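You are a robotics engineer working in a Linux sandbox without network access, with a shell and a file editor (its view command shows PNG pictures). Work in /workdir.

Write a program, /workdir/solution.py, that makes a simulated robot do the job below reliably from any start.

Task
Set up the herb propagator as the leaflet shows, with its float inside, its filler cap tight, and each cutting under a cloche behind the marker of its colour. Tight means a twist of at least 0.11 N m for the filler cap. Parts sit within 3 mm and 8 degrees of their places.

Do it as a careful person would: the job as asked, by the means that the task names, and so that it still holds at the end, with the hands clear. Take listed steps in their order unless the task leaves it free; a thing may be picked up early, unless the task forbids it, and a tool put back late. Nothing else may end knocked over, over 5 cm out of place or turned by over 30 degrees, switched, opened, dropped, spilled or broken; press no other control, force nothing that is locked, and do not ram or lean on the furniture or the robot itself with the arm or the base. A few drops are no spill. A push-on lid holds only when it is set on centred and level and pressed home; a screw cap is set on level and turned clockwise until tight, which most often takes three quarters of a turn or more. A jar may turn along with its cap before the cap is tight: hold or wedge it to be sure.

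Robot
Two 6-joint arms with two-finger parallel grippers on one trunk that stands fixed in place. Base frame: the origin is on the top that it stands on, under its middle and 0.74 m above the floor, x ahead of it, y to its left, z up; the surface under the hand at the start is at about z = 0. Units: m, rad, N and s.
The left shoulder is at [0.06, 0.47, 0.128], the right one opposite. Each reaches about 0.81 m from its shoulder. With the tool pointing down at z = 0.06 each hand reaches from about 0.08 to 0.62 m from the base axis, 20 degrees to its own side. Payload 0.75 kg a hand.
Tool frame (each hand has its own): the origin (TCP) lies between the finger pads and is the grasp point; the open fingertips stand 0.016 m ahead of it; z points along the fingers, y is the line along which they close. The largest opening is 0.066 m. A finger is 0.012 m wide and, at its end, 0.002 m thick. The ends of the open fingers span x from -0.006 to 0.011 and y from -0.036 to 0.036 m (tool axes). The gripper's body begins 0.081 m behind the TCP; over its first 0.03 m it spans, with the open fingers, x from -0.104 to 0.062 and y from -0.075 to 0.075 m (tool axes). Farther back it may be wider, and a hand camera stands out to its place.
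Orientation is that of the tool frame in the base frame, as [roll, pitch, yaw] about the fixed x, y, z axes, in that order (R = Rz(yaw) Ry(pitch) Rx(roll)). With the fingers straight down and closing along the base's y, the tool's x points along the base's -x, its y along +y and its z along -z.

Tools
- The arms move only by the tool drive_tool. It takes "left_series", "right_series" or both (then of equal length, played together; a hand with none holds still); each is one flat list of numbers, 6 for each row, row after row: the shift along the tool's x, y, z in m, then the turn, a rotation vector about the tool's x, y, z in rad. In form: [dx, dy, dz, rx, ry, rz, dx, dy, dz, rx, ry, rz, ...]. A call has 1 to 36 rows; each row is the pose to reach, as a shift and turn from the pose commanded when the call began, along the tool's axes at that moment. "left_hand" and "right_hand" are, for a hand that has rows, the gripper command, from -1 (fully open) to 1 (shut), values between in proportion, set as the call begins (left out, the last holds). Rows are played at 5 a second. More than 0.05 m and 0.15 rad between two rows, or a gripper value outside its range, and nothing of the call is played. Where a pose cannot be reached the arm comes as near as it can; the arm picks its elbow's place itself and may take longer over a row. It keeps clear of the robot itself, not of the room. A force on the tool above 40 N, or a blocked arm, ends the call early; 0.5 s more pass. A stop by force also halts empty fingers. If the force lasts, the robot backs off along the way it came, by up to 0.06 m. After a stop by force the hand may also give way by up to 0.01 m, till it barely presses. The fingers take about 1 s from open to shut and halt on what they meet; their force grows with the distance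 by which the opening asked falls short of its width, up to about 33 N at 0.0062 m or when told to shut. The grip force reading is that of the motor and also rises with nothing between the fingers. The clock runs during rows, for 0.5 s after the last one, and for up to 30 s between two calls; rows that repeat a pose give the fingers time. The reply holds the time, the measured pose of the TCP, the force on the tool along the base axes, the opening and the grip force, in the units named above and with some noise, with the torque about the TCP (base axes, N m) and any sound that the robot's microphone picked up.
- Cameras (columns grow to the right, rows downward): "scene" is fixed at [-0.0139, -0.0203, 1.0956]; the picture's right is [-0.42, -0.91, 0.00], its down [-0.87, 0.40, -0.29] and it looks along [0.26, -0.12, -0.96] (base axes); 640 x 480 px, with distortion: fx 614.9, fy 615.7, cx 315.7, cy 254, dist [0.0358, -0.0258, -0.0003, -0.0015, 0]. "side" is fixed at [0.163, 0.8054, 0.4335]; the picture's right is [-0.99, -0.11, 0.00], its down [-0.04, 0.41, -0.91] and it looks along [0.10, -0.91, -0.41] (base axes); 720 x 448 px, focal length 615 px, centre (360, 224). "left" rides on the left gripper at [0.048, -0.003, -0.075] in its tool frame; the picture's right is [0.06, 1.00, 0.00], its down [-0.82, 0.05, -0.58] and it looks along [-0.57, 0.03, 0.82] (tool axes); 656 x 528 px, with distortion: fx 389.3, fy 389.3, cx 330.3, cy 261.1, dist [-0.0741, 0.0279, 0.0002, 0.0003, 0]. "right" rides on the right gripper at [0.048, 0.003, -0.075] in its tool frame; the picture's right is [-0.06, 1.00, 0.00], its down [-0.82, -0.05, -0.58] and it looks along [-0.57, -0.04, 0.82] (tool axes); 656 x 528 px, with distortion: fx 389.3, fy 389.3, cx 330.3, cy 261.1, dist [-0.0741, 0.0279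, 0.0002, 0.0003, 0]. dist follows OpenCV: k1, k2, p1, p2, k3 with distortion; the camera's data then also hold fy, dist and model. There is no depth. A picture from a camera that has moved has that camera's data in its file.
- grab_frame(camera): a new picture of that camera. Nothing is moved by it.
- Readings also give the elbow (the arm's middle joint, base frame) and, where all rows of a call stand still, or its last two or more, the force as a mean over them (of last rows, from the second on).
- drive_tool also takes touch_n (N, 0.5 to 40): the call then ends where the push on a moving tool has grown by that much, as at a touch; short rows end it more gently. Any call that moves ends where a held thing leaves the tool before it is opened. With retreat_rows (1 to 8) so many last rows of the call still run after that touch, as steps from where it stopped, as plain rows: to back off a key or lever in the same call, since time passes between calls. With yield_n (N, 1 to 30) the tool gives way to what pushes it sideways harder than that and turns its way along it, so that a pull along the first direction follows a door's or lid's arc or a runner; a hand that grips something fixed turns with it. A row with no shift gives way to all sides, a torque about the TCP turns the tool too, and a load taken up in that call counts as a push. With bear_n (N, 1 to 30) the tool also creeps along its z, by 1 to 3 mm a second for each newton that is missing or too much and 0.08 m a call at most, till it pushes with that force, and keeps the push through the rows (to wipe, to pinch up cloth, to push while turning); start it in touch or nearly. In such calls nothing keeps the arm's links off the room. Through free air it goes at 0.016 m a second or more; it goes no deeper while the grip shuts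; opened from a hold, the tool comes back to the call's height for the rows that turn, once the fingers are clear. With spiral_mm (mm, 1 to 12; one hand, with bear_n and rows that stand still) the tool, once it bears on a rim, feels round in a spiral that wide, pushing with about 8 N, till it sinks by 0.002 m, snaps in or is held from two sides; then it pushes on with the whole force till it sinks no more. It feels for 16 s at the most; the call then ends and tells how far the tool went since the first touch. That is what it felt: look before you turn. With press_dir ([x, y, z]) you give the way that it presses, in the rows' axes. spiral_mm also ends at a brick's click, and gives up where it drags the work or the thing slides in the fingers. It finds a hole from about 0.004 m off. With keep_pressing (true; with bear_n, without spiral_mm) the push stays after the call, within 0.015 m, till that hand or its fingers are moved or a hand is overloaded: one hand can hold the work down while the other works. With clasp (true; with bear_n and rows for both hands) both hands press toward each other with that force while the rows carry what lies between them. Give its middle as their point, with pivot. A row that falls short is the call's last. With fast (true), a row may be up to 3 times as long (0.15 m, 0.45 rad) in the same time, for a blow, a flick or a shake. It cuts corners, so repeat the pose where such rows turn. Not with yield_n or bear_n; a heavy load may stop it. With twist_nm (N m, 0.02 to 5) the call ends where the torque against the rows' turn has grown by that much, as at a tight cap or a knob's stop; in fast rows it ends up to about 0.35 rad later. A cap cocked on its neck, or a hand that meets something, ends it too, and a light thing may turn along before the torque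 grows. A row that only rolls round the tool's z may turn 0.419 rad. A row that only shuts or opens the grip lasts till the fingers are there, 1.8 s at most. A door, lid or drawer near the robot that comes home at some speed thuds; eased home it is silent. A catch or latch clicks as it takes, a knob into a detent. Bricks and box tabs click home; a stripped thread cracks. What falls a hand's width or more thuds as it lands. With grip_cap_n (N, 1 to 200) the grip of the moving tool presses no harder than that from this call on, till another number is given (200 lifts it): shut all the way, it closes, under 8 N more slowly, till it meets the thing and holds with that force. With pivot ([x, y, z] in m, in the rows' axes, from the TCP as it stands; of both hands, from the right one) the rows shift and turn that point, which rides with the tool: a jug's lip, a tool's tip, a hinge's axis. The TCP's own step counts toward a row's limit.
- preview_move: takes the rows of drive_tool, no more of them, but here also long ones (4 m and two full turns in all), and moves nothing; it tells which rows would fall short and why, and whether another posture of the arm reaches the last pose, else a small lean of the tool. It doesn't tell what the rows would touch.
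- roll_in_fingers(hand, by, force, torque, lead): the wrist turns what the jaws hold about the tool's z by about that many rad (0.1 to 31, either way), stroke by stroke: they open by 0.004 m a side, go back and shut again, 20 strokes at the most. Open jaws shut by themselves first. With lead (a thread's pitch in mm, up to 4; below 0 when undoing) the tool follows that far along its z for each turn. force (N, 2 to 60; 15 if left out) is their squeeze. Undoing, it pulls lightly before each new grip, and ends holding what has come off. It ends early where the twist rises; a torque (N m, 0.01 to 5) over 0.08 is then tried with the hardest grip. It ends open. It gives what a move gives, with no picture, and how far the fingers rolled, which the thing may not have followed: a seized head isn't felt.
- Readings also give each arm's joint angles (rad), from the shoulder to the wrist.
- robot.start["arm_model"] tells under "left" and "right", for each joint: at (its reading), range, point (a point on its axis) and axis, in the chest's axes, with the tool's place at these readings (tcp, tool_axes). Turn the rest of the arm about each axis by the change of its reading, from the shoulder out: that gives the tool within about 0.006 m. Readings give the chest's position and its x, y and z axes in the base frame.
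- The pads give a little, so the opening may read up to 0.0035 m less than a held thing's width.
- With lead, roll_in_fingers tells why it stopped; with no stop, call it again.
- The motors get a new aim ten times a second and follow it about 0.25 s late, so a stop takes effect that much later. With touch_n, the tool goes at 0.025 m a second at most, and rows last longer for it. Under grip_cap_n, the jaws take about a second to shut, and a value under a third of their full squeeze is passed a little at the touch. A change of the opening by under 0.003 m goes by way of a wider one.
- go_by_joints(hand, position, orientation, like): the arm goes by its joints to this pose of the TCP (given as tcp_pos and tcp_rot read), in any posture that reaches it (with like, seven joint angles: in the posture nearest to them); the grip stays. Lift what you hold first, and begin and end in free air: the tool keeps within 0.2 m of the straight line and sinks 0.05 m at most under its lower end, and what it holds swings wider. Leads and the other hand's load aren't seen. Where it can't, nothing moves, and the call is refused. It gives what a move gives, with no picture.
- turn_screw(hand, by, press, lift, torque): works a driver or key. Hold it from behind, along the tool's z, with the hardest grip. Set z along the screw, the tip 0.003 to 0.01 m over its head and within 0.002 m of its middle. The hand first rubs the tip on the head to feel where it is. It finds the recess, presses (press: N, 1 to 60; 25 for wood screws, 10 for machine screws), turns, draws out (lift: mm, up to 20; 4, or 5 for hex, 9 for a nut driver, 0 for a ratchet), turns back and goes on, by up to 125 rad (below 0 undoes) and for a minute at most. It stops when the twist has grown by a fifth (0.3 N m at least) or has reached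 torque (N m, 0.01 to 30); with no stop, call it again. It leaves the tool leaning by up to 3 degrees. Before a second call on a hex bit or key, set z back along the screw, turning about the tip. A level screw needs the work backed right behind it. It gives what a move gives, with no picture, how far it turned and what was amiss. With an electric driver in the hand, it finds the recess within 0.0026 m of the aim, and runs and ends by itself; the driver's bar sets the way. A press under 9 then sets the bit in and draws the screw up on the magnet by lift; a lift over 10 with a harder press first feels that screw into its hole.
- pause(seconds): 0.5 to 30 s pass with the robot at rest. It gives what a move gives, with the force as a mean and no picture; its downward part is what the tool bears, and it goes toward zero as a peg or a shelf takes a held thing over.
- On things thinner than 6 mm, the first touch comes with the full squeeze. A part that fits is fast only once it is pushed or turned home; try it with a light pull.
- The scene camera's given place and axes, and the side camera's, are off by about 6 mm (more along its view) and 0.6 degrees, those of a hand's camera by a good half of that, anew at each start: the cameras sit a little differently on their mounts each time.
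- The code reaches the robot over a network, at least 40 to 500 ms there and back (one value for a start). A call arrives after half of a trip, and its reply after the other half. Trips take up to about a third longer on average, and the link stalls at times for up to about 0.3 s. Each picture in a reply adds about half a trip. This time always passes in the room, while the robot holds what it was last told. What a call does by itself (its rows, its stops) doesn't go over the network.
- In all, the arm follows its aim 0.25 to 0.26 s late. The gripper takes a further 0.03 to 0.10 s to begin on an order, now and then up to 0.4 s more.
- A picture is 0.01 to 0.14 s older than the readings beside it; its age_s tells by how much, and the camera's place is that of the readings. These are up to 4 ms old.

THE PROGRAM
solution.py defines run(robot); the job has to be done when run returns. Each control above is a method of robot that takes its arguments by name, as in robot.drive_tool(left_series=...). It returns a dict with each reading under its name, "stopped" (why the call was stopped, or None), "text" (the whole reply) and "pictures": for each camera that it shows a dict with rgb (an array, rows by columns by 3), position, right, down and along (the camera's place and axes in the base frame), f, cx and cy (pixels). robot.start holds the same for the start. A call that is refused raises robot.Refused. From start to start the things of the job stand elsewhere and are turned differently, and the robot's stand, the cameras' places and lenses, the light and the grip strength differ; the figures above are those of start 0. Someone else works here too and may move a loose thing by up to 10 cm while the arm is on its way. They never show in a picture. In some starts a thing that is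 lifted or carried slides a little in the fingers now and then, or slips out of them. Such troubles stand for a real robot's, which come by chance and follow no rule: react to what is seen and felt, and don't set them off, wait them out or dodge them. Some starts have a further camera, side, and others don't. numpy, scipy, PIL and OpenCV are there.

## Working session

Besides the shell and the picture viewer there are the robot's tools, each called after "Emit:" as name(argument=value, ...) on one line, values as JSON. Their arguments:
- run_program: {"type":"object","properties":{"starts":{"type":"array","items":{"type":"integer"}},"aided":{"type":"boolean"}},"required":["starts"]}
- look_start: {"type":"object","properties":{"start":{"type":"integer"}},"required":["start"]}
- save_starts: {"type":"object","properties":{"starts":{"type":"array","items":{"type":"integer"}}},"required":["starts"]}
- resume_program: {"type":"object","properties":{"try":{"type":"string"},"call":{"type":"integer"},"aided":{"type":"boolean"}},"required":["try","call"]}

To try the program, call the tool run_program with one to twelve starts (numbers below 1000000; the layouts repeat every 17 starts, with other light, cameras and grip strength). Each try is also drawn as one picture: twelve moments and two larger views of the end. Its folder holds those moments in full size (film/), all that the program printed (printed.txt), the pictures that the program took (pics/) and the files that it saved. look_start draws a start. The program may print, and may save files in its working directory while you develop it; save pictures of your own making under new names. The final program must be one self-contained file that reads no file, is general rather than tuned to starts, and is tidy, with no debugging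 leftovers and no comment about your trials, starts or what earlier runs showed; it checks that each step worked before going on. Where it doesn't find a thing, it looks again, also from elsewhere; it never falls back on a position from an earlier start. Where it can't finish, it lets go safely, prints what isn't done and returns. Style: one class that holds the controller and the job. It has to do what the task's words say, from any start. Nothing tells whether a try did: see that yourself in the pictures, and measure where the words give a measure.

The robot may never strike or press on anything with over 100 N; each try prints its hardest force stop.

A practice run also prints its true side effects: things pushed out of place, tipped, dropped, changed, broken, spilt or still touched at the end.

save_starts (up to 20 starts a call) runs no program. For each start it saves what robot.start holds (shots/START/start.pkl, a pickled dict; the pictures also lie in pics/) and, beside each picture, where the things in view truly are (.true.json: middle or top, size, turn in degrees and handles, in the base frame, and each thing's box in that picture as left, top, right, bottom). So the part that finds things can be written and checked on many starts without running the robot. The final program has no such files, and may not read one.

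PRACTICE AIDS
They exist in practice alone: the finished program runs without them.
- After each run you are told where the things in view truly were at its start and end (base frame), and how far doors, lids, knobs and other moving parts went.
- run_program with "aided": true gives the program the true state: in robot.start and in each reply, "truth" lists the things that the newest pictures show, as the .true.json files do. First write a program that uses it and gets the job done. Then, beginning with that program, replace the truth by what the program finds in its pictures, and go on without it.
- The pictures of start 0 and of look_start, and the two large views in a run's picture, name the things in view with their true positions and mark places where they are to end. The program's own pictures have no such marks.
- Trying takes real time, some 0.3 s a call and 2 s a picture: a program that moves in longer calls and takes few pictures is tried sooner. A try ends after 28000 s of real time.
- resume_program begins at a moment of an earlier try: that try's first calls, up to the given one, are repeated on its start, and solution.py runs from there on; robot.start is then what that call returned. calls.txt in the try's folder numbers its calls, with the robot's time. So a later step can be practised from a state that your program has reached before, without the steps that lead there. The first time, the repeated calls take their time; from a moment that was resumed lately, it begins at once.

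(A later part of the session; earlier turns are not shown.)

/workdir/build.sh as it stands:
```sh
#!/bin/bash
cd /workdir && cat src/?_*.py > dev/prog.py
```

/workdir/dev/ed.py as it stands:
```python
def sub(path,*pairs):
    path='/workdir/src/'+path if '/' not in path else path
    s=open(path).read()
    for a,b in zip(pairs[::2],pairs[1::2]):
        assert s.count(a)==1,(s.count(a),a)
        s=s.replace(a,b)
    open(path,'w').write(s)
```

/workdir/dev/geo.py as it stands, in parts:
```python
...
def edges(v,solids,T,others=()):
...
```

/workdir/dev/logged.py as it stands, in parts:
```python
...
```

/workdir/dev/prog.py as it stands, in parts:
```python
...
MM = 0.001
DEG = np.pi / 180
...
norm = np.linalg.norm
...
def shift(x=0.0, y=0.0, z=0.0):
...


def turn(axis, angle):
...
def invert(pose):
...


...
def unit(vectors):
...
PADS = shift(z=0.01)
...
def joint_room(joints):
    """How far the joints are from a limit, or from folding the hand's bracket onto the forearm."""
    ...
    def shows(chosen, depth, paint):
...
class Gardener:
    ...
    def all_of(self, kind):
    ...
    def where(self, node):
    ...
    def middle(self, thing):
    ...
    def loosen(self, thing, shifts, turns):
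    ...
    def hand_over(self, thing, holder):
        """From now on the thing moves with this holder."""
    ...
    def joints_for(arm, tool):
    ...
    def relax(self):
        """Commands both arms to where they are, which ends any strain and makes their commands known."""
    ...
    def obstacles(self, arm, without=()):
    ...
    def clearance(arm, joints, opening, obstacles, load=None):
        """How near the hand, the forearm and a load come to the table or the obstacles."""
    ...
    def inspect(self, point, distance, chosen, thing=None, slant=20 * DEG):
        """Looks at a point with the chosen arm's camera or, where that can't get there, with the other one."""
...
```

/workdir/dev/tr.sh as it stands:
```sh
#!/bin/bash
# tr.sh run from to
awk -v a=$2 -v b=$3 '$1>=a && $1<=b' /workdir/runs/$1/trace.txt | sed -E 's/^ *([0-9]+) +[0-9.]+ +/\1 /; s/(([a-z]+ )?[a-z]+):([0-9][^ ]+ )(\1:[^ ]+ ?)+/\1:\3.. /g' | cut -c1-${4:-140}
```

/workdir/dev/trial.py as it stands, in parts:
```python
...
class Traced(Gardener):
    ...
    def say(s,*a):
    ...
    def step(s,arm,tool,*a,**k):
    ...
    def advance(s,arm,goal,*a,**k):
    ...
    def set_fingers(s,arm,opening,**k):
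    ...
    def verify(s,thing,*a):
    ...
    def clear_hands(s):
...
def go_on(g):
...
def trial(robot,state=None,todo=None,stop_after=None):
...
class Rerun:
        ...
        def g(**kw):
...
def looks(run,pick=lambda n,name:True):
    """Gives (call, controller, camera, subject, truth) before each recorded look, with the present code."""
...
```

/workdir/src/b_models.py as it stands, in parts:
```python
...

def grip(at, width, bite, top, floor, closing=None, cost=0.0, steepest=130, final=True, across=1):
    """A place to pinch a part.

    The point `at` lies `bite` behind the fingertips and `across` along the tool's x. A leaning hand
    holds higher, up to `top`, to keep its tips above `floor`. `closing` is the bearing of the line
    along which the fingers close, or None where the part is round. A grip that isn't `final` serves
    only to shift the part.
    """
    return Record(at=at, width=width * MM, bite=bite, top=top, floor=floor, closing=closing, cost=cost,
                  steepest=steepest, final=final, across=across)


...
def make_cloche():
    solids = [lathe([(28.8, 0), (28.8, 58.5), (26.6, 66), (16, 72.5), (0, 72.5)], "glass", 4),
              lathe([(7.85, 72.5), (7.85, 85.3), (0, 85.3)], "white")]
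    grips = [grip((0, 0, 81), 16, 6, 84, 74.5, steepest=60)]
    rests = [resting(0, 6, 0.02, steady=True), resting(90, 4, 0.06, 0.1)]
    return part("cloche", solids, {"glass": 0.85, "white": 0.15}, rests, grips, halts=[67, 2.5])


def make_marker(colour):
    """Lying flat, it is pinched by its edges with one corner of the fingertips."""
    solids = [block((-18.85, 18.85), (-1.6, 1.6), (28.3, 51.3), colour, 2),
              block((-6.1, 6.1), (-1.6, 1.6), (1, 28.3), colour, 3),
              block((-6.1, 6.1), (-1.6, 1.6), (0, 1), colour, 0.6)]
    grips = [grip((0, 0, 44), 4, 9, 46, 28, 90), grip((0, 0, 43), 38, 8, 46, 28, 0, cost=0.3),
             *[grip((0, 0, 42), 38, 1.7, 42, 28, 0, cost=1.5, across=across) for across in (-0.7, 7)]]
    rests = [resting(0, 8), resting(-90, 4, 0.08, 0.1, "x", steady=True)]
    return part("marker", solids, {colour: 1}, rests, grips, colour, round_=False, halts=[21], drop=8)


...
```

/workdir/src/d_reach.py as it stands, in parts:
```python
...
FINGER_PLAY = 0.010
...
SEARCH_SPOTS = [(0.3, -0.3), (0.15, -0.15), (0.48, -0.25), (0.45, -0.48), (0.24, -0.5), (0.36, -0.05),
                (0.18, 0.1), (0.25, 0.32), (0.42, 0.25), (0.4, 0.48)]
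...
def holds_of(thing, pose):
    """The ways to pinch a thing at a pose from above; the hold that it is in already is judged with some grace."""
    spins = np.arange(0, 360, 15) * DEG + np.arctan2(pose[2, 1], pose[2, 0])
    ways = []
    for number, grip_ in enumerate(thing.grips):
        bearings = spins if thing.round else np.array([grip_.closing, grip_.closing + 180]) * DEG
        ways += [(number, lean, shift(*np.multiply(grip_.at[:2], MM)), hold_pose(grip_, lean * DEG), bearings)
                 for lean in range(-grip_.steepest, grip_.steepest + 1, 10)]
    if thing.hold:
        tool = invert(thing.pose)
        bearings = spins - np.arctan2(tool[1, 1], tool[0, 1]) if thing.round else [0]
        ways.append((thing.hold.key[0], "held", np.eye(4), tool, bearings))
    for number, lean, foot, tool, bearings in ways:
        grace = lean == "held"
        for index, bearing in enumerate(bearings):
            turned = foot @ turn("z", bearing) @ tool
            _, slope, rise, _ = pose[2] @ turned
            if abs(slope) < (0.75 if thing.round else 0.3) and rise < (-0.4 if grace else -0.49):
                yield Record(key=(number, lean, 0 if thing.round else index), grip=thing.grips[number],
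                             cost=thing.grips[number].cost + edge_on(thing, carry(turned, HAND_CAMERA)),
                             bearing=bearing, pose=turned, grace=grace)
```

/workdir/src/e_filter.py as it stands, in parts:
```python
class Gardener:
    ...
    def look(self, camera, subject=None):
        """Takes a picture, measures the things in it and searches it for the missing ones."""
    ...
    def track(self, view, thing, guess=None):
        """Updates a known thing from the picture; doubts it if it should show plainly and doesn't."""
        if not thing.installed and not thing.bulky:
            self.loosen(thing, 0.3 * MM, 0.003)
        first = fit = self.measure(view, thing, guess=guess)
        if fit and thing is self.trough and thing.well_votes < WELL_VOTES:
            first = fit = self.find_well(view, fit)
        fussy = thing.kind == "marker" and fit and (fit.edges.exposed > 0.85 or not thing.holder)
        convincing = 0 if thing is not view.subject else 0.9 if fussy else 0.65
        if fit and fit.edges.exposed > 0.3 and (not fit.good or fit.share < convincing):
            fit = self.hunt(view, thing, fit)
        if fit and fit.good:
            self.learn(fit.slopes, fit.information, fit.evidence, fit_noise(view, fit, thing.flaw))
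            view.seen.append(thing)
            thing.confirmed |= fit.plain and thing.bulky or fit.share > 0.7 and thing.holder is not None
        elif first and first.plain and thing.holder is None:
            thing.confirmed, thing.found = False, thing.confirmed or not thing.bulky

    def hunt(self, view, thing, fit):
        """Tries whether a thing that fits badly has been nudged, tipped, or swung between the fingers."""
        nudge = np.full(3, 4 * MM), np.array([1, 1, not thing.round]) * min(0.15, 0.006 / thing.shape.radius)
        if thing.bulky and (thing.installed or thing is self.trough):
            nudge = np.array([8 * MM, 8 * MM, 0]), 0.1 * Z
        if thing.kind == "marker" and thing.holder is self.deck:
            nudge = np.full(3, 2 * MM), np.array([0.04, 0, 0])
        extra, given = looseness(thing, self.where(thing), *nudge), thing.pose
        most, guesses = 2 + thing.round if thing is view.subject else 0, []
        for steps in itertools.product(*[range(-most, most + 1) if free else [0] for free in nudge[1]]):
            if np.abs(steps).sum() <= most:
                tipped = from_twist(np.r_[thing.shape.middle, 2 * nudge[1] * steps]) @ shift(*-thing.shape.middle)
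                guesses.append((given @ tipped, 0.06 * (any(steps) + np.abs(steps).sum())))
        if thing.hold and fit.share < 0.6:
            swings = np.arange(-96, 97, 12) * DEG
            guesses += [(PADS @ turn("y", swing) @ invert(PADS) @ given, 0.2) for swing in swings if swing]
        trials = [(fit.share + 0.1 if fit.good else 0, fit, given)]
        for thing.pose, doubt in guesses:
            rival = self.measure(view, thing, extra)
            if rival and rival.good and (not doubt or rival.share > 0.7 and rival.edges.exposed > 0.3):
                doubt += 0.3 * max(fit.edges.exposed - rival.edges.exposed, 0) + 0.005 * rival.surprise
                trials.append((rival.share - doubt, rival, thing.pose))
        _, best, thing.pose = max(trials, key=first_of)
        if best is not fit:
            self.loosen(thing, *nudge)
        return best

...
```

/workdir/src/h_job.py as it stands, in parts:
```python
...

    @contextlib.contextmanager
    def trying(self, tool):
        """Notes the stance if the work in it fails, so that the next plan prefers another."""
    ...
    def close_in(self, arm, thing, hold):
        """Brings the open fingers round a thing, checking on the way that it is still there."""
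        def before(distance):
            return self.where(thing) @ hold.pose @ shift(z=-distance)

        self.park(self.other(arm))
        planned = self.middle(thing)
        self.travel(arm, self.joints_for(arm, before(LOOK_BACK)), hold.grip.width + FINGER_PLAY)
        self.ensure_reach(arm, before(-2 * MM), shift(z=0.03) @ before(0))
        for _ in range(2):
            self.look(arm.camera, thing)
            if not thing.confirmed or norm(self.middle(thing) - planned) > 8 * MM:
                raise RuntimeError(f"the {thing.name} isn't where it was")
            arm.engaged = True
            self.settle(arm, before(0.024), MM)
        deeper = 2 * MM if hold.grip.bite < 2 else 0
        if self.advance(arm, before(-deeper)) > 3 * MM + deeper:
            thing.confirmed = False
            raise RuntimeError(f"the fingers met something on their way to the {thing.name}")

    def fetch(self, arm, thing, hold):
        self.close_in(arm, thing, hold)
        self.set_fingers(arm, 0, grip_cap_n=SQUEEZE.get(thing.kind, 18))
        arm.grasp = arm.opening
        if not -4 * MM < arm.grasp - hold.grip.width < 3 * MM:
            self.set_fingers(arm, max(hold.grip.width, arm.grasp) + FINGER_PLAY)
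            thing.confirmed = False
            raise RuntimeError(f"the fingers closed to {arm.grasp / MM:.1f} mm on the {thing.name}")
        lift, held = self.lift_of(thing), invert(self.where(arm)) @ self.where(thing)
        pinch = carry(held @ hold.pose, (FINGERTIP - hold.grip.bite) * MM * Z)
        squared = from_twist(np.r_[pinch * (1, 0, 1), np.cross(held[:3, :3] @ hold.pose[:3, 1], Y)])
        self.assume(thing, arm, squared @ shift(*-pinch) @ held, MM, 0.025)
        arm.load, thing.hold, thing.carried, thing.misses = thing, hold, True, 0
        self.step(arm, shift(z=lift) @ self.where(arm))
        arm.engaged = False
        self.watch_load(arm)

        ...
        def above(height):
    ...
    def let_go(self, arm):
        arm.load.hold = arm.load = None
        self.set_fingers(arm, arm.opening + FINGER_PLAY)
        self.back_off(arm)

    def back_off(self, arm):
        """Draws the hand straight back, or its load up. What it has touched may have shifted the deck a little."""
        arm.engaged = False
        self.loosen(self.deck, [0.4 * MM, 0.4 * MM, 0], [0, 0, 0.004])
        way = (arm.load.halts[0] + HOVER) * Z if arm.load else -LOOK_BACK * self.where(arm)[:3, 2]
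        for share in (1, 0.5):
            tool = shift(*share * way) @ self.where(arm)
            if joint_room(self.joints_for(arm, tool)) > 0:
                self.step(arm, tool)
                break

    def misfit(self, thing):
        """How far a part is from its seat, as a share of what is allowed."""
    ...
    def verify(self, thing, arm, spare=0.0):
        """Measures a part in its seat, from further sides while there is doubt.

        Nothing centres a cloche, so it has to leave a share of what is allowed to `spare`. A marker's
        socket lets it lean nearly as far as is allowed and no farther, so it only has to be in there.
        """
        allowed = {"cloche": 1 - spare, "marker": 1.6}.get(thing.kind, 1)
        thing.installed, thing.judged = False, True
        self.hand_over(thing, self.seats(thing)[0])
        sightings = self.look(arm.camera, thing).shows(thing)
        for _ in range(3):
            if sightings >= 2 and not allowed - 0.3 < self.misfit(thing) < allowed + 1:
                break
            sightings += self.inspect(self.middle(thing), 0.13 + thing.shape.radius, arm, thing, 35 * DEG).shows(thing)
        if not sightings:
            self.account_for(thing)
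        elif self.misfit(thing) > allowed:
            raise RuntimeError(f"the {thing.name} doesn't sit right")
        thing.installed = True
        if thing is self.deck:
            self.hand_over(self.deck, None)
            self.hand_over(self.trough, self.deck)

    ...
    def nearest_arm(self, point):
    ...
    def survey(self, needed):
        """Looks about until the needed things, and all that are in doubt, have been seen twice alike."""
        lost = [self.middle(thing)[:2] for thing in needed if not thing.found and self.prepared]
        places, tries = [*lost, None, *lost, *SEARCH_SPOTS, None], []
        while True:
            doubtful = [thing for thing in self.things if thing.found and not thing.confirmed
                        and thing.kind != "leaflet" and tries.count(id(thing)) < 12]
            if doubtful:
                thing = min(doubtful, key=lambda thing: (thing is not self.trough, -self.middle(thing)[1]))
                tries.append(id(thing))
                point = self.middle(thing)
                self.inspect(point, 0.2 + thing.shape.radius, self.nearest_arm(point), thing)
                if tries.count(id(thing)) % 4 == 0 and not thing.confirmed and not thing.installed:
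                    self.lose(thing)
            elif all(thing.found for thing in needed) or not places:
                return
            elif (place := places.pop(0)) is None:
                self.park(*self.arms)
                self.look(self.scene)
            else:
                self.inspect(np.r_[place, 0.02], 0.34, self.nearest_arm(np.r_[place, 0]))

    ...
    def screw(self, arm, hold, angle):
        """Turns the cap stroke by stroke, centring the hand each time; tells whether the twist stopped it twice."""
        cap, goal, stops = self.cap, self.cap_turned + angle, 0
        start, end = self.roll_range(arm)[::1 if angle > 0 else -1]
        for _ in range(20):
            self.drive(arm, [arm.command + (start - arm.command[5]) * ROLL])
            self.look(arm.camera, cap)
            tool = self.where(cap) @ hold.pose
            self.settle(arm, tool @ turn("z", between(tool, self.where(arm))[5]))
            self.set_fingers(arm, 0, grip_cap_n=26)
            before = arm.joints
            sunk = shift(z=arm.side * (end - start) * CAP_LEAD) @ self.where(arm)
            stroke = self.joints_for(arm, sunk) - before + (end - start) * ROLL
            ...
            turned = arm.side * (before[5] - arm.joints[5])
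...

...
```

```bash
cd /workdir/dev && cp -r ../src ../tmp/src_bak_033 && python - <<'EOF'
from ed import sub
sub('b_models.py',
'''def grip(at, width, bite, top, floor, closing=None, cost=0.0, steepest=130, final=True, across=1):''',
'''def grip(at, width, bite, top, floor, closing=None, cost=0.0, leans=range(-130, 131, 10), final=True, across=1):''',
'''steepest=steepest, final''','''leans=leans, final''',
'''74.5, steepest=60)]''','''74.5, leans=range(-60, 61, 10))]''',
'''    """Lying flat, it is pinched by its edges with one corner of the fingertips."""''',
'''    """Lying flat, it is pinched by its edges with one corner of the fingertips, or drawn clear by its stem."""''',
'''for across in (-0.7, 7)]]''','''for across in (-0.7, 7)],
             grip((0, 0, 15), 12.2, 1.7, 15, 0, 0, cost=1.5, leans=(-110, -90, -70, 70, 90, 110), final=False)]''')
sub('d_reach.py','for lean in range(-grip_.steepest, grip_.steepest + 1, 10)]','for lean in grip_.leans]',
'(0.75 if thing.round else 0.3)','(0.75 if thing.round else 0.3 if thing.grips[number].final else 0.6)')
sub('h_job.py',
'''    @contextlib.contextmanager
    def trying''','''    def withdraw(self, arm, way):
        """Moves the hand along a way, in short steps at first, so that nothing jams or is dragged along."""
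        start = self.where(arm)
        for length in (3 * MM, 8 * MM, norm(way)):
            self.step(arm, shift(*length * unit(way)) @ start)

    @contextlib.contextmanager
    def trying''',
'''        deeper = 2 * MM if hold.grip.bite < 2 else 0
        if self.advance(arm, before(-deeper)) > 3 * MM + deeper:''',
'''        deeper = 2 * MM if hold.grip.bite < 2 else 0
        if self.advance(arm, before(-deeper)) > (8 if hold.grip.bite < 3 else 3) * MM:''',
'''        """Brings the open fingers round a thing, checking on the way that it is still there."""''',
'''        """Brings the open fingers round a thing, checking on the way that it is still there.

        Round something thin, they may come down on the table early.
        """''',
'''        self.step(arm, shift(z=lift) @ self.where(arm))
''','''        self.withdraw(arm, lift * Z)
''',
'''        arm.load.hold = arm.load = None
        self.set_fingers(arm, arm.opening + FINGER_PLAY)
''','''        raised, wide = self.joints_for(arm, shift(z=5 * MM) @ self.where(arm)), arm.opening + 2 * FINGER_PLAY
        roomy = self.clearance(arm, raised, wide, self.obstacles(arm)) > 3 * MM
        arm.load.hold = arm.load = None
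        self.set_fingers(arm, wide if roomy else wide - FINGER_PLAY)
''',
'''            tool = shift(*share * way) @ self.where(arm)
            if joint_room(self.joints_for(arm, tool)) > 0:
                self.step(arm, tool)
''','''            if joint_room(self.joints_for(arm, shift(*share * way) @ self.where(arm))) > 0:
                self.withdraw(arm, share * way)
''',
'''        lost = [self.middle(thing)[:2] for thing in needed if not thing.found and self.prepared]
        places, tries = [*lost, None, *lost, *SEARCH_SPOTS, None], []''',
'''        lost = [self.middle(thing)[:2] for thing in needed if not thing.confirmed and self.prepared]
        places, tries = [*lost, None, *lost * 3, *SEARCH_SPOTS, None], []''',
'''                self.inspect(np.r_[place, 0.02], 0.34, self.nearest_arm(np.r_[place, 0]))''',
'''                slant = (20 + self.prepared * (len(self.vantages) % 3) * 10) * DEG
                self.inspect(np.r_[place, 0.02], 0.34, self.nearest_arm(np.r_[place, 0]), None, slant)''',
'''            self.set_fingers(arm, 0, grip_cap_n=26)
''','''            self.set_fingers(arm, 0, grip_cap_n=26)
            self.step(arm, shift(z=-1.5 * MM) @ self.where(arm))
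''',
'''"""Turns the cap stroke by stroke, centring the hand each time; tells whether the twist stopped it twice."""''',
'''"""Turns the cap stroke by stroke, centred and bearing down; tells whether the twist stopped it twice."""''',
'''        self.back_off(arm)
        for _ in range(2):
            self.inspect(self.middle(cap)''','''        self.back_off(arm)
        self.hand_over(self.trough, None)
        self.loosen(self.deck, MM, 0.01)
        self.verify(self.deck, arm)
        for _ in range(2):
            self.inspect(self.middle(cap)''')
EOF
../build.sh; python lint.py; ls ../runs/033_start129/state | sort -n | tr '\n' ' '; echo; ls ../runs/033_start139/state | sort -n | tr '\n' ' '
cat > ../solution.py <<'EOF'
import sys; sys.path.insert(0,"/workdir/dev")
from trial import *
def todo(g):
    g.clear_hands()
    for t in g.all_of('cutting'):
        if not t.installed: continue
        for slant in (0,0,35,35,35):
            g.loosen(t,1.5*MM,.05); t.installed=False
            g.inspect(g.middle(t),0.13+t.shape.radius,g.arms[1],t,slant*DEG); g.say('slant',slant,'misfit %.2f'%g.misfit(t))
        t.installed=True
def run(robot):
    trial(robot,state="/workdir/runs/033_start129/state/495.pkl",todo=todo)
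EOF
```

```text
unused function run
unused function __init__
long 876
2.pkl 37.pkl 79.pkl 111.pkl 143.pkl 212.pkl 255.pkl 313.pkl 355.pkl 395.pkl 428.pkl 454.pkl 495.pkl 558.pkl 601.pkl 655.pkl 698.pkl 734.pkl 775.pkl 
2.pkl 30.pkl 68.pkl 106.pkl 143.pkl 205.pkl 243.pkl 286.pkl 338.pkl 378.pkl 414.pkl 459.pkl 497.pkl 522.pkl 584.pkl 645.pkl 693.pkl 698.pkl 751.pkl 791.pkl 827.pkl 859.pkl 
```

Emit:
resume_program(try="033_start129", call=495, aided=true)

```text
start 129: the program ran to its end; ended at 771 s after 34 calls; force stops 0; side effects: none; picture: runs/036_start129/film.png
truly, at the start (base frame, m): stoneware trough middle [0.276, 0.022, 0.031], turned 177.0 degrees; level float middle [0.163, 0.347, 0.048], turned -84.0 degrees; pot deck middle [0.346, 0.28, 0.034], turned -84.0 degrees; net pot middle [0.2, -0.096, 0.024], turned 99.0 degrees; basil cutting middle [0.285, -0.37, 0.047], turned -90.0 degrees; basil marker middle [0.195, -0.29, 0.034], turned -90.0 degrees; cloche middle [0.2, 0.277, 0.051], turned -84.0 degrees; net pot middle [0.366, -0.101, 0.024], turned -42.0 degrees; sage cutting middle [0.285, -0.21, 0.047], turned -90.0 degrees; sage marker middle [0.195, -0.365, 0.034], turned -90.0 degrees; cloche middle [0.17, 0.182, 0.051], turned -84.0 degrees; net pot middle [0.088, -0.308, 0.021], turned -105.0 degrees; oregano cutting middle [0.285, -0.29, 0.047], turned -90.0 degrees; oregano marker middle [0.195, -0.215, 0.034], turned -90.0 degrees; cloche middle [0.257, 0.195, 0.051], turned -84.0 degrees; filler cap middle [0.223, 0.353, 0.016], turned -84.0 degrees
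truly, at the end (base frame, m): stoneware trough middle [0.277, 0.021, 0.031], turned 176.0 degrees; level float middle [0.241, 0.052, 0.046], turned -108.0 degrees; pot deck middle [0.276, 0.02, 0.072], turned 176.0 degrees; net pot middle [0.349, -0.004, 0.056], turned 132.0 degrees; basil cutting middle [0.344, -0.003, 0.095], turned 49.0 degrees; basil marker middle [0.195, -0.29, 0.034], turned -90.0 degrees; cloche middle [0.2, 0.277, 0.051], turned -84.0 degrees; net pot middle [0.275, 0.002, 0.056], turned -81.0 degrees; sage cutting middle [0.275, 0.001, 0.091], turned -77.0 degrees; sage marker middle [0.195, -0.365, 0.034], turned -90.0 degrees; cloche middle [0.17, 0.182, 0.051], turned -84.0 degrees; net pot middle [0.199, 0.005, 0.056], turned 64.0 degrees; oregano cutting middle [0.199, 0.006, 0.091], turned 16.0 degrees; oregano marker middle [0.195, -0.215, 0.034], turned -90.0 degrees; cloche middle [0.257, 0.195, 0.051], turned -84.0 degrees; filler cap middle [0.316, 0.051, 0.085], turned -48.0 degrees
GRADE red cutting 6.9/18, cloche 227.7/0, red marker 384.1/0, cloche 203.8/0, blue marker 437.2/0, cloche 188.1/0, yellow marker 286.6/0
time 771 calls 34 cpu 8
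```

```bash
cd /workdir && dev/tr.sh 036_start129 0 100 170 | grep -v travel
```

```text
0 == SNAP put the cloche in cpu 1
4 look#105 right  deck:0.98/s1/e0.46 red cutting:0.48/s0/e1.00 .. chg[-4.7 1.1 0.1] tilt16.7 ERR[0.8 -0.5 -2.0]-1
4 slant 0 misfit 2.06
7 look#106 right  deck:1.00/s0/e0.31 red cutting:1.00/s0/e0.87 chg[0.2 0.0 0.0] tilt16.9 ERR[1.0 -0.5 -1.9]-1
7 slant 0 misfit 2.09
9 look#107 right  deck:0.86/s1/e0.39 red cutting:0.90/s0/e0.53 chg[0.1 0.1 -0.3] tilt17.9 ERR[1.1 -0.4 -2.3]-0
9 slant 35 misfit 2.21
11 look#108 right  deck:1.00/s1/e0.38 red cutting:0.86/s0/e0.70 chg[-0.3 0.1 0.3] tilt17.6 ERR[0.9 -0.3 -2.0]-0
11 slant 35 misfit 2.17
13 look#109 right  deck:0.95/s1/e0.43 red cutting:0.93/s0/e0.54 chg[-0.2 -0.1 -0.1] tilt17.4 ERR[0.7 -0.3 -2.1]-1
13 slant 35 misfit 2.15
15 look#110 right  deck:0.95/s1/e0.42 blue cutting:0.93/s1/e1.00 chg[0.2 -0.1 -0.8] tilt0.4 ERR[0.3 -1.0 -0.4]0
15 slant 0 misfit 0.19
17 look#111 right  deck:0.99/s0/e0.38 blue cutting:0.97/s0/e1.00 chg[0.2 -0.1 -0.6] tilt0.6 ERR[0.5 -1.1 -1.0]1
17 slant 0 misfit 0.28
19 look#112 right  deck:0.92/s3/e0.39 blue cutting:0.97/s1/e1.00 chg[0.3 0.7 -0.1] tilt0.6 ERR[0.8 -0.4 -1.2]1
19 slant 35 misfit 0.40
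21 look#113 right  deck:0.98/s1/e0.49 blue cutting:0.88/s0/e1.00 chg[-0.0 0.1 -0.5] tilt1.2 ERR[0.8 -0.2 -1.7]1
21 slant 35 misfit 0.41
23 look#114 right  deck:0.92/s0/e0.42 blue cutting:0.93/s0/e1.00 chg[-0.2 0.5 -0.1] tilt3.1 ERR[0.5 0.3 -1.7]3
23 slant 35 misfit 0.44
25 look#115 right  deck:0.96/s0/e0.35 yellow cutting:0.88/s0/e1.00 chg[-0.2 0.1 -0.2] tilt0.8 ERR[0.8 -1.3 -0.1]1
25 slant 0 misfit 0.20
27 look#116 right  deck:1.00/s0/e0.27 yellow cutting:0.91/s0/e1.00 chg[-0.1 0.1 -0.2] tilt0.7 ERR[0.8 -1.2 -0.4]1
27 slant 0 misfit 0.18
29 look#117 right  deck:0.91/s1/e0.60 yellow cutting:0.79/s0/e1.00 chg[0.0 0.0 -0.2] tilt0.9 ERR[0.8 -1.1 -0.6]1
29 slant 35 misfit 0.16
31 look#118 right  deck:0.97/s1/e0.46 yellow cutting:0.86/s0/e1.00 chg[0.1 -0.2 0.0] tilt0.5 ERR[0.9 -1.3 -0.6]0
31 slant 35 misfit 0.20
33 look#119 right  deck:0.93/s1/e0.39 yellow cutting:0.84/s0/e1.00 chg[-0.1 -0.2 -0.6] tilt0.1 ERR[0.8 -1.5 -1.2]0
33 slant 35 misfit 0.29
```

```bash
cd /workdir/dev && python - <<'EOF'
from ed import sub
sub('h_job.py',
'''        for _ in range(3):
            if sightings >= 2 and''','''        for slant in np.array([0 if thing.kind == "cutting" else 35, 35, 35]) * DEG:
            if sightings >= 2 and''',
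'''arm, thing, 35 * DEG).shows(thing)''','''arm, thing, slant).shows(thing)''',
'''so it only has to be in there.
''','''so it only has to be in there.
        A cutting that sits askew shows it best from straight above.
''')
sub('d_reach.py','''        grace = lean == "held"
''','''        grace, steepest = lean == "held", 0.75 if thing.round or not thing.grips[number].final else 0.3
''','(0.75 if thing.round else 0.3 if thing.grips[number].final else 0.6)','steepest')
EOF
../build.sh; python lint.py
cat > ../solution.py <<'EOF'
import sys; sys.path.insert(0,"/workdir/dev")
from trial import *
def todo(g):
    g.clear_hands(); t=g.all_of('cutting')[0]
    try: g.verify(t,g.arms[1])
    except RuntimeError as e: g.say(e)
    go_on(g)
def run(robot):
    trial(robot,state="/workdir/runs/033_start129/state/495.pkl",todo=todo,stop_after='cloche')
EOF
```

```text
unused function run
unused function __init__
```

Emit:
resume_program(try="033_start129", call=495, aided=true)

```text
start 129: the program crashed; ended at 683 s after 0 calls; force stops 0; side effects: none; picture: runs/037_start129/film.png
truly, at the start (base frame, m): stoneware trough middle [0.276, 0.022, 0.031], turned 177.0 degrees; level float middle [0.163, 0.347, 0.048], turned -84.0 degrees; pot deck middle [0.346, 0.28, 0.034], turned -84.0 degrees; net pot middle [0.2, -0.096, 0.024], turned 99.0 degrees; basil cutting middle [0.285, -0.37, 0.047], turned -90.0 degrees; basil marker middle [0.195, -0.29, 0.034], turned -90.0 degrees; cloche middle [0.2, 0.277, 0.051], turned -84.0 degrees; net pot middle [0.366, -0.101, 0.024], turned -42.0 degrees; sage cutting middle [0.285, -0.21, 0.047], turned -90.0 degrees; sage marker middle [0.195, -0.365, 0.034], turned -90.0 degrees; cloche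 middle [0.17, 0.182, 0.051], turned -84.0 degrees; net pot middle [0.088, -0.308, 0.021], turned -105.0 degrees; oregano cutting middle [0.285, -0.29, 0.047], turned -90.0 degrees; oregano marker middle [0.195, -0.215, 0.034], turned -90.0 degrees; cloche middle [0.257, 0.195, 0.051], turned -84.0 degrees; filler cap middle [0.223, 0.353, 0.016], turned -84.0 degrees
truly, at the end (base frame, m): stoneware trough middle [0.277, 0.021, 0.031], turned 176.0 degrees; level float middle [0.241, 0.052, 0.046], turned -108.0 degrees; pot deck middle [0.276, 0.02, 0.072], turned 176.0 degrees; net pot middle [0.349, -0.004, 0.056], turned 132.0 degrees; basil cutting middle [0.344, -0.003, 0.095], turned 49.0 degrees; basil marker middle [0.195, -0.29, 0.034], turned -90.0 degrees; cloche middle [0.2, 0.277, 0.051], turned -84.0 degrees; net pot middle [0.275, 0.002, 0.056], turned -81.0 degrees; sage cutting middle [0.275, 0.001, 0.091], turned -77.0 degrees; sage marker middle [0.195, -0.365, 0.034], turned -90.0 degrees; cloche middle [0.17, 0.182, 0.051], turned -84.0 degrees; net pot middle [0.199, 0.005, 0.056], turned 64.0 degrees; oregano cutting middle [0.199, 0.006, 0.091], turned 16.0 degrees; oregano marker middle [0.195, -0.215, 0.034], turned -90.0 degrees; cloche middle [0.257, 0.195, 0.051], turned -84.0 degrees; filler cap middle [0.316, 0.051, 0.085], turned -48.0 degrees
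Traceback (most recent call last):
  File "solution.py", line 9, in run
    trial(robot,state="/workdir/runs/033_start129/state/495.pkl",todo=todo,stop_after='cloche')
    ~~~~~^^^^^^^^^^^^^^^^^^^^^^^^^^^^^^^^^^^^^^^^^^^^^^^^^^^^^^^^^^^^^^^^^^^^^^^^^^^^^^^^^^^^^^
  File "/workdir/dev/trial.py", line 94, in trial
    g=Traced.__new__(Traced); g.__dict__.update(pickle.load(open(state,'rb'))); g.robot=robot; open('resumed','w').write(state); [t.__dict__.update(f.__dict__) for t,f in zip(g.things,make_kit())]; (todo or go_on)(g)
                                                                                                                                                                                                      ~~~~~~~~~~~~~~~^^^
  File "solution.py", line 4, in todo
    g.clear_hands(); t=g.all_of('cutting')[0]
    ~~~~~~~~~~~~~^^
  File "/workdir/dev/trial.py", line 64, in clear_hands
    s.snapshot(s.undone()[0][0]); prog.print=lambda *a:(s.say(' TROUBLE',*a),isinstance(s.robot,Tap) and 'Setback' not in a[0] and print(a[0][:50])); return super().clear_hands()
               ~~~~~~~~~~^^^
IndexError: list index out of range
```

```bash
cd /workdir && dev/tr.sh 037_start129 0 200 150 | grep -v "travel\|step" | head -40; cat > solution.py <<'EOF'
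import sys; sys.path.insert(0,"/workdir/dev")
from trial import *
def todo(g):
    g.clear_hands(); g.cap_tight=False
    g.hand_over(g.trough,None); g.loosen(g.deck,MM,0.01)
    try: g.verify(g.deck,g.arms[0])
    except RuntimeError as e: g.say(e)
    go_on(g)
def run(robot):
    trial(robot,state="/workdir/runs/033_start139/state/205.pkl",todo=todo,stop_after='the pot')
EOF
```

```text
(no output)
```

Emit:
resume_program(try="033_start139", call=205, aided=true)

```text
start 139: the program crashed; ended at 375 s after 0 calls; force stops 0; side effects: none; picture: runs/038_start139/film.png
truly, at the start (base frame, m): stoneware trough middle [0.332, -0.051, 0.031], turned -93.0 degrees; level float middle [0.222, 0.317, 0.048], turned -90.0 degrees; pot deck middle [0.4, 0.353, 0.027], turned -77.0 degrees; net pot middle [0.529, -0.396, 0.024], turned -123.0 degrees; basil cutting middle [0.308, -0.415, 0.047], turned -90.0 degrees; basil marker middle [0.218, -0.335, 0.034], turned -90.0 degrees; cloche middle [0.252, 0.245, 0.051], turned -90.0 degrees; net pot middle [0.192, -0.112, 0.024], turned 124.0 degrees; sage cutting middle [0.308, -0.255, 0.047], turned -90.0 degrees; sage marker middle [0.218, -0.41, 0.034], turned -90.0 degrees; cloche middle [0.212, 0.152, 0.051], turned -90.0 degrees; net pot middle [0.427, -0.527, 0.021], turned -5.0 degrees; oregano cutting middle [0.308, -0.335, 0.047], turned -90.0 degrees; oregano marker middle [0.218, -0.26, 0.034], turned -90.0 degrees; cloche middle [0.3, 0.158, 0.051], turned -90.0 degrees; filler cap middle [0.282, 0.318, 0.016], turned -90.0 degrees
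truly, at the end (base frame, m): stoneware trough middle [0.332, -0.052, 0.031], turned -93.0 degrees; level float middle [0.304, -0.088, 0.047], turned -107.0 degrees; pot deck middle [0.339, -0.051, 0.075], turned -92.0 degrees; net pot middle [0.529, -0.396, 0.024], turned -123.0 degrees; basil cutting middle [0.308, -0.415, 0.047], turned -90.0 degrees; basil marker middle [0.218, -0.335, 0.034], turned -90.0 degrees; cloche middle [0.252, 0.244, 0.051], turned -90.0 degrees; net pot middle [0.192, -0.112, 0.024], turned 124.0 degrees; sage cutting middle [0.308, -0.255, 0.047], turned -90.0 degrees; sage marker middle [0.218, -0.41, 0.034], turned -90.0 degrees; cloche middle [0.212, 0.152, 0.051], turned -90.0 degrees; net pot middle [0.427, -0.527, 0.021], turned -5.0 degrees; oregano cutting middle [0.308, -0.335, 0.047], turned -90.0 degrees; oregano marker middle [0.218, -0.26, 0.034], turned -90.0 degrees; cloche middle [0.3, 0.158, 0.051], turned -90.0 degrees; filler cap middle [0.305, -0.012, 0.086], turned -14.0 degrees
Traceback (most recent call last):
  File "solution.py", line 10, in run
    trial(robot,state="/workdir/runs/033_start139/state/205.pkl",todo=todo,stop_after='the pot')
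    ~~~~~^^^^^^^^^^^^^^^^^^^^^^^^^^^^^^^^^^^^^^^^^^^^^^^^^^^^^^^^^^^^^^^^^^^^^^^^^^^^^^^^^^^^^^^
  File "/workdir/dev/trial.py", line 94, in trial
    g=Traced.__new__(Traced); g.__dict__.update(pickle.load(open(state,'rb'))); g.robot=robot; open('resumed','w').write(state); [t.__dict__.update(f.__dict__) for t,f in zip(g.things,make_kit())]; (todo or go_on)(g)
                                                                                                                                                                                                      ~~~~~~~~~~~~~~~^^^
  File "solution.py", line 4, in todo
    g.clear_hands(); g.cap_tight=False
    ~~~~~~~~~~~~~^^
  File "/workdir/dev/trial.py", line 64, in clear_hands
    s.snapshot(s.undone()[0][0]); prog.print=lambda *a:(s.say(' TROUBLE',*a),isinstance(s.robot,Tap) and 'Setback' not in a[0] and print(a[0][:50])); return super().clear_hands()
               ~~~~~~~~~~^^^
IndexError: list index out of range
```

```bash
cd /workdir && dev/tr.sh 038_start139 0 200 170 | grep -v "travel\|step" | head -50
```

```text
(no output)
```

```bash
cd /workdir && sed -i 's/g.clear_hands(); g.cap_tight/g.relax(); g.cap_tight/' solution.py
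```

```text
(no output)
```

Emit:
resume_program(try="033_start139", call=205, aided=true)

```text
start 139: the program ran to its end; ended at 952 s after 422 calls; force stops 0; side effects: none; picture: runs/039_start139/film.png
truly, at the start (base frame, m): stoneware trough middle [0.332, -0.051, 0.031], turned -93.0 degrees; level float middle [0.222, 0.317, 0.048], turned -90.0 degrees; pot deck middle [0.4, 0.353, 0.027], turned -77.0 degrees; net pot middle [0.529, -0.396, 0.024], turned -123.0 degrees; basil cutting middle [0.308, -0.415, 0.047], turned -90.0 degrees; basil marker middle [0.218, -0.335, 0.034], turned -90.0 degrees; cloche middle [0.252, 0.245, 0.051], turned -90.0 degrees; net pot middle [0.192, -0.112, 0.024], turned 124.0 degrees; sage cutting middle [0.308, -0.255, 0.047], turned -90.0 degrees; sage marker middle [0.218, -0.41, 0.034], turned -90.0 degrees; cloche middle [0.212, 0.152, 0.051], turned -90.0 degrees; net pot middle [0.427, -0.527, 0.021], turned -5.0 degrees; oregano cutting middle [0.308, -0.335, 0.047], turned -90.0 degrees; oregano marker middle [0.218, -0.26, 0.034], turned -90.0 degrees; cloche middle [0.3, 0.158, 0.051], turned -90.0 degrees; filler cap middle [0.282, 0.318, 0.016], turned -90.0 degrees
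truly, at the end (base frame, m): stoneware trough middle [0.332, -0.051, 0.031], turned -93.0 degrees; level float middle [0.3, -0.088, 0.046], turned -109.0 degrees; pot deck middle [0.343, -0.05, 0.087], turned -96.0 degrees; net pot middle [0.529, -0.396, 0.024], turned -123.0 degrees; basil cutting middle [0.308, -0.415, 0.047], turned -90.0 degrees; basil marker middle [0.218, -0.335, 0.034], turned -90.0 degrees; cloche middle [0.252, 0.244, 0.051], turned -90.0 degrees; net pot middle [0.192, -0.112, 0.024], turned 124.0 degrees; sage cutting middle [0.308, -0.255, 0.047], turned -90.0 degrees; sage marker middle [0.218, -0.41, 0.034], turned -90.0 degrees; cloche middle [0.212, 0.152, 0.051], turned -90.0 degrees; net pot middle [0.427, -0.527, 0.021], turned -5.0 degrees; oregano cutting middle [0.308, -0.335, 0.047], turned -90.0 degrees; oregano marker middle [0.218, -0.26, 0.034], turned -90.0 degrees; cloche middle [0.3, 0.158, 0.051], turned -90.0 degrees; filler cap middle [0.317, -0.01, 0.109], turned -18.0 degrees
Not done: put the deck in, tighten the cap, put th
GRADE deck 18.6/14, cap 9.8/14, pot 227.9/0, red cutting 445.9/0, cloche 169.8/0, red marker 382.9/0, pot 186.2/0, blue cutting 218.2/0, cloche 231.4/0, blue marker 381.5/0, pot 169.4/0, yellow cutting 221.5/0, cloche 299.2/0, yellow marker 176.3/0
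time 951 calls 422 cpu 107
```

```bash
cd /workdir && dev/tr.sh 039_start139 0 200 170 | grep -v "travel\|step" | head -50; cat > solution.py <<'EOF'
import sys; sys.path.insert(0,"/workdir/dev")
from trial import *
def todo(g):
    g.relax(); t=g.all_of('cutting')[0]
    try: g.verify(t,g.arms[1])
    except RuntimeError as e: g.say(e)
    go_on(g)
def run(robot):
    trial(robot,state="/workdir/runs/033_start129/state/495.pkl",todo=todo,stop_after='cloche')
EOF
```

```text
3 look#46 left  deck:0.49/s7/e0.52X .. chg[1.6 1.3 4.0] tilt3.8 ERR[-0.2 3.4 0.3]-0
5 look#47 left  trough:0.45/s0/e0.12X deck:0.95/s0/e0.72 chg[0.1 0.0 0.1] tilt3.8 ERR[-0.1 3.4 0.4]-0
7 look#48 left  deck:0.98/s3/e0.67 chg[-0.0 0.0 -0.1] tilt3.8 ERR[-0.1 3.4 0.3]-0
9 look#49 left  deck:0.96/s1/e0.68 chg[-0.1 -0.1 -0.0] tilt3.9 ERR[-0.2 3.4 0.3]-0
9 VERIFY deck False [-1.4 2.0 71.9] rot [3.9 -0.0 1.6]
9 the deck doesn't sit right
9 == SNAP put the deck in cpu 26
11 PLAN deck right (0, -10, 1) 0.3 seat [339 -48 79]
14 look#50 right  deck:0.96/s0/e0.59 chg[-0.0 -0.0 0.0] tilt3.9 ERR[-0.2 3.3 0.3]-0
16 look#51 right  deck:0.86/s7/e0.75 chg[-0.1 -0.3 -0.0] tilt3.9 ERR[-0.3 3.0 0.3]-0
18 look#52 right  deck:0.97/s1/e0.73 chg[-0.0 0.0 0.0] tilt3.9 ERR[-0.3 3.0 0.3]-0
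20 look#53 right  deck:0.97/s3/e0.70 chg[-0.1 -0.3 -0.0] tilt3.9 ERR[-0.4 2.7 0.3]-0
23 look#54 right  deck:0.89/s1/e0.35 chg[0.0 0.1 -0.0] tilt3.9 ERR[-0.4 2.8 0.3]-0
25 look#55 right  deck:0.84/s1/e0.27 chg[-0.0 -0.0 0.0] tilt3.9 ERR[-0.4 2.7 0.3]-0
31 advance left 0.3
32 fingers 0.0 -> 10.7 g34
36 look#56 right  deck:0.92/s0/e0.20 chg[0.0 -0.0 0.3] tilt3.8 ERR[-0.4 2.3 -1.6]-0
39 look#57 right  deck:0.93/s0/e0.20 chg[0.0 0.0 0.0] tilt0.4 ERR[-0.7 2.3 0.4]0
45 look#58 right  deck:0.93/s0/e0.20 chg[-0.0 -0.0 -0.0] tilt0.3 ERR[-0.5 2.6 1.1]0
49 advance left 21.1
50 look#59 right  deck:0.43/s0/e0.20X chg[0.0 -0.0 -0.0] tilt0.5 ERR[-0.3 3.5 0.0]-7
50 TROUBLE Setback: the deck doesn't go into its place.
50 == SNAP put the deck in cpu 31
55 PLAN deck right HELD 3.6 seat [337 -47 141]
58 look#60 right  deck:0.64/s1/e0.22X chg[0.0 -0.0 -0.0] tilt0.3 ERR[-0.1 3.7 0.4]-8
64 look#61 right  deck:0.55/s0/e0.22X chg[0.0 0.0 0.0] tilt0.2 ERR[-0.6 2.9 -0.6]-7
67 advance left 20.8
68 look#62 right  deck:0.53/s1/e0.21X chg[0.0 0.0 0.0] tilt0.6 ERR[-0.7 2.7 -1.0]-7
68 TROUBLE Setback: the deck doesn't go into its place.
68 == SNAP put the deck in cpu 33
73 PLAN deck right HELD 7.5 seat [338 -47 144]
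76 look#63 right  deck:0.71/s1/e0.22 chg[-0.2 -0.4 1.3] tilt4.1 ERR[-0.7 3.0 1.3]-4
82 look#64 right  deck:0.60/s0/e0.22X chg[0.0 0.0 0.0] tilt0.2 ERR[-0.3 2.3 1.4]-5
87 advance left 21.4
88 look#65 right  deck:0.59/s0/e0.22X chg[0.0 0.0 0.0] tilt0.8 ERR[-0.4 3.0 0.5]-5
88 TROUBLE Setback: the deck doesn't go into its place.
88 == SNAP put the deck in cpu 35
93 PLAN deck right HELD 7.0 seat [338 -46 144]
96 look#66 right  deck:0.56/s1/e0.22X chg[-0.0 0.0 -0.0] tilt0.3 ERR[0.2 2.8 1.0]-7
98 look#67 right  deck:0.56/s0/e0.23X chg[0.0 0.0 0.0] tilt0.1 ERR[-0.3 2.3 1.6]-7
102 advance left 21.3
103 look#68 right  deck:0.55/s0/e0.22X chg[0.0 -0.0 -0.0] tilt0.9 ERR[-0.1 2.6 0.6]-6
103 TROUBLE Setback: the deck doesn't go into its place.
103 == SNAP put the deck in cpu 37
108 PLAN deck right HELD 11.0 seat [336 -48 143]
111 look#69 right  deck:0.62/s0/e0.22X chg[-0.0 -0.0 -0.0] tilt0.3 ERR[-0.6 2.8 1.3]-8
113 look#70 right  deck:0.63/s0/e0.22X chg[-0.0 0.0 -0.0] tilt0.3 ERR[-0.1 3.0 0.4]-8
116 advance left 21.5
117 look#71 right  deck:0.58/s0/e0.22X chg[-0.0 0.0 0.0] tilt0.6 ERR[-0.1 2.4 0.6]-6
117 TROUBLE Setback: the deck doesn't go into its place.
```

Emit:
resume_program(try="033_start129", call=495, aided=true)

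```text
start 129: the program ran to its end; ended at 748 s after 58 calls; force stops 0; side effects: none; picture: runs/040_start129/film.png
truly, at the start (base frame, m): stoneware trough middle [0.276, 0.022, 0.031], turned 177.0 degrees; level float middle [0.163, 0.347, 0.048], turned -84.0 degrees; pot deck middle [0.346, 0.28, 0.034], turned -84.0 degrees; net pot middle [0.2, -0.096, 0.024], turned 99.0 degrees; basil cutting middle [0.285, -0.37, 0.047], turned -90.0 degrees; basil marker middle [0.195, -0.29, 0.034], turned -90.0 degrees; cloche middle [0.2, 0.277, 0.051], turned -84.0 degrees; net pot middle [0.366, -0.101, 0.024], turned -42.0 degrees; sage cutting middle [0.285, -0.21, 0.047], turned -90.0 degrees; sage marker middle [0.195, -0.365, 0.034], turned -90.0 degrees; cloche middle [0.17, 0.182, 0.051], turned -84.0 degrees; net pot middle [0.088, -0.308, 0.021], turned -105.0 degrees; oregano cutting middle [0.285, -0.29, 0.047], turned -90.0 degrees; oregano marker middle [0.195, -0.215, 0.034], turned -90.0 degrees; cloche middle [0.257, 0.195, 0.051], turned -84.0 degrees; filler cap middle [0.223, 0.353, 0.016], turned -84.0 degrees
truly, at the end (base frame, m): stoneware trough middle [0.277, 0.021, 0.031], turned 176.0 degrees; level float middle [0.241, 0.052, 0.046], turned -108.0 degrees; pot deck middle [0.276, 0.02, 0.072], turned 176.0 degrees; net pot middle [0.349, -0.006, 0.056], turned 134.0 degrees; basil cutting middle [0.348, -0.004, 0.091], turned -75.0 degrees; basil marker middle [0.195, -0.29, 0.034], turned -90.0 degrees; cloche middle [0.2, 0.277, 0.051], turned -84.0 degrees; net pot middle [0.275, 0.002, 0.056], turned -81.0 degrees; sage cutting middle [0.275, 0.001, 0.091], turned -77.0 degrees; sage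 marker middle [0.195, -0.365, 0.034], turned -90.0 degrees; cloche middle [0.17, 0.182, 0.051], turned -84.0 degrees; net pot middle [0.199, 0.005, 0.056], turned 64.0 degrees; oregano cutting middle [0.199, 0.006, 0.091], turned 16.0 degrees; oregano marker middle [0.195, -0.215, 0.034], turned -90.0 degrees; cloche middle [0.257, 0.195, 0.051], turned -84.0 degrees; filler cap middle [0.316, 0.051, 0.085], turned -48.0 degrees
The propagator is set up.
GRADE cloche 227.7/0, red marker 384.1/0, cloche 203.8/0, blue marker 437.2/0, cloche 188.1/0, yellow marker 286.6/0
time 747 calls 58 cpu 9
```

```bash
cd /workdir && dev/tr.sh 040_start129 0 200 150 | grep -v "travel\|step" | head -40
```

```text
3 look#105 right  deck:0.82/s1/e0.51 red cutting:0.67/s0/e1.00 chg[0.0 -0.2 -0.1] tilt1.3 ERR[5.4 -1.7 -3.5]-17
5 look#106 right  deck:0.96/s2/e0.47 red cutting:0.45/s0/e1.00 .. chg[-4.8 1.3 0.1] tilt16.7 ERR[0.8 -0.5 -2.0]-1
5 VERIFY red cutting False [-80.5 20.0 -11.1] rot [-3.6 16.6 -48.2]
5 the red cutting doesn't sit right
5 == SNAP put the red cutting in cpu 2
7 PLAN red cutting right (0, -10, 0) 0.5 seat [345 -3 93]
10 look#107 right  deck:0.98/s0/e0.50 red cutting:0.89/s0/e0.67 chg[0.0 0.1 0.2] tilt16.6 ERR[0.9 -0.4 -1.9]-1
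16 look#108 right  deck:0.94/s2/e0.44 red cutting:0.84/s0/e0.74 chg[0.1 0.0 0.1] tilt16.5 ERR[0.9 -0.4 -1.7]-1
26 advance left 0.2
27 fingers 0.0 -> 37.0 g16
31 look#109 right  deck:0.95/s1/e0.41 red cutting:0.79/s0/e1.00 chg[-0.3 0.2 0.1] tilt16.5 ERR[0.2 -0.7 -1.0]-1
34 look#110 right  deck:0.93/s1/e0.19 red cutting:0.84/s0/e1.00 chg[0.1 0.1 0.1] tilt0.3 ERR[0.3 -0.3 -1.2]-2
36 look#111 right  deck:0.95/s0/e0.15 red cutting:0.82/s0/e1.00 chg[0.0 0.0 -0.1] tilt0.2 ERR[0.8 -0.0 -0.8]-2
40 advance left -0.8
41 look#112 right  deck:0.94/s0/e0.13 red cutting:0.82/s0/e1.00 chg[0.1 0.0 -0.0] tilt0.2 ERR[1.1 -0.3 -1.2]-2
49 advance left 2.9
50 fingers 57.0 -> 56.5 g0
54 look#113 right  deck:0.98/s1/e0.28 red cutting:0.74/s2/e1.00 pot:0.06/s0/e0.56X chg[-1.0 -1.4 -0.6] tilt0.6 ERR[1.1 -0.6 1.2]1
56 look#114 right  deck:1.00/s1/e0.30 red cutting:0.93/s1/e1.00 chg[-0.2 -0.4 -0.3] tilt0.7 ERR[0.9 -1.0 1.0]1
56 VERIFY red cutting True [-74.7 19.0 -13.6] rot [-0.5 -0.5 -174.3]
57 TROUBLE The propagator is set up.
```

```bash
cd /workdir/runs && grep -h "VERIFY deck" 02[5-8]_*/trace.txt 033_*/trace.txt | awk '{print $5,$6,$7,$8,$10,$11,$12}' | tr -d '[]' | python3 -c "
import sys,numpy as np
A=np.array([[float(x) for x in l.split()[1:]] for l in sys.stdin]); print(len(A)); print(np.percentile(A,[0,5,50,95,100],axis=0).round(1))"
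cd ../dev; python - <<'EOF'
from ed import sub
sub('e_filter.py',
'''        if fit and fit.edges.exposed > 0.3 and (not fit.good''','''        if fit and (fit.edges.exposed > 0.3 or thing.hold) and (not fit.good''',
'''        if thing.hold and fit.share < 0.6:
            swings = np.arange(-96, 97, 12) * DEG
            guesses += [(PADS @ turn("y", swing) @ invert(PADS) @ given, 0.2) for swing in swings if swing]
''','''        if thing.hold and fit.share < max(0.6, thing.crisp):
            swings = np.arange(-8, 9) * (3 if thing.bulky else 12) * DEG
            guesses += [(PADS @ turn("y", swing) @ invert(PADS) @ given, 0.2) for swing in swings if swing]
''',
'''        trials = [(fit.share + 0.1 if fit.good else 0, fit, given)]''','''        trials, enough = [(fit.share + 0.1 if fit.good else 0, fit, given)], min(0.3, 0.8 * fit.edges.exposed)''',
'''rival.edges.exposed > 0.3):''','''rival.edges.exposed > enough):''')
EOF
../build.sh; python - <<'EOF'
from trial import *
for n,g,cam,sub,T in looks('039_start139',lambda n,_:n in (50,58,64,68,82,96,98,111)):
    t0=time.process_time(); g.look(cam,sub); Traced.out.flush(); print(open('/workdir/tmp/trace.txt').read().split('\n')[-2][-60:],'%.1f s'%(time.process_time()-t0))
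EOF
```

```text
37
[[-0.7 -0.9 67.3 -0.4 -0.3 -0.3]
 [-0.6 -0.7 67.5 -0.3 -0.2 -0.2]
 [-0.1  0.1 68.4  0.   0.   0. ]
 [ 0.5  0.7 69.1  0.2  0.3  0.2]
 [ 0.6  1.2 69.2  0.5  0.3  0.4]]
k:0.92/s0/e0.20 chg[0.0 0.1 0.1] tilt0.4 ERR[-0.3 3.5 0.1]-7 0.3 s
.53/s1/e0.16X chg[-0.1 -0.3 0.4] tilt7.8 ERR[-0.1 2.9 0.8]-0 20.3 s
0.58/s1/e0.16X chg[-0.0 -0.2 0.6] tilt7.7 ERR[-0.6 2.1 0.0]1 19.4 s
53/s1/e0.16X chg[-0.1 -0.2 0.5] tilt7.3 ERR[-0.7 1.9 -0.5]-1 19.9 s
:0.56/s2/e0.16X chg[0.1 0.2 -0.7] tilt5.0 ERR[-0.2 2.3 0.7]0 20.8 s
k:0.53/s1/e0.16X chg[0.1 0.0 -0.6] tilt7.4 ERR[0.2 2.5 0.5]0 19.7 s
0.54/s1/e0.17X chg[0.1 0.2 -0.8] tilt4.4 ERR[-0.2 2.3 0.9]-3 20.8 s
0.60/s1/e0.17X chg[0.0 0.1 -0.6] tilt7.5 ERR[-0.6 2.5 0.7]-0 17.9 s
```

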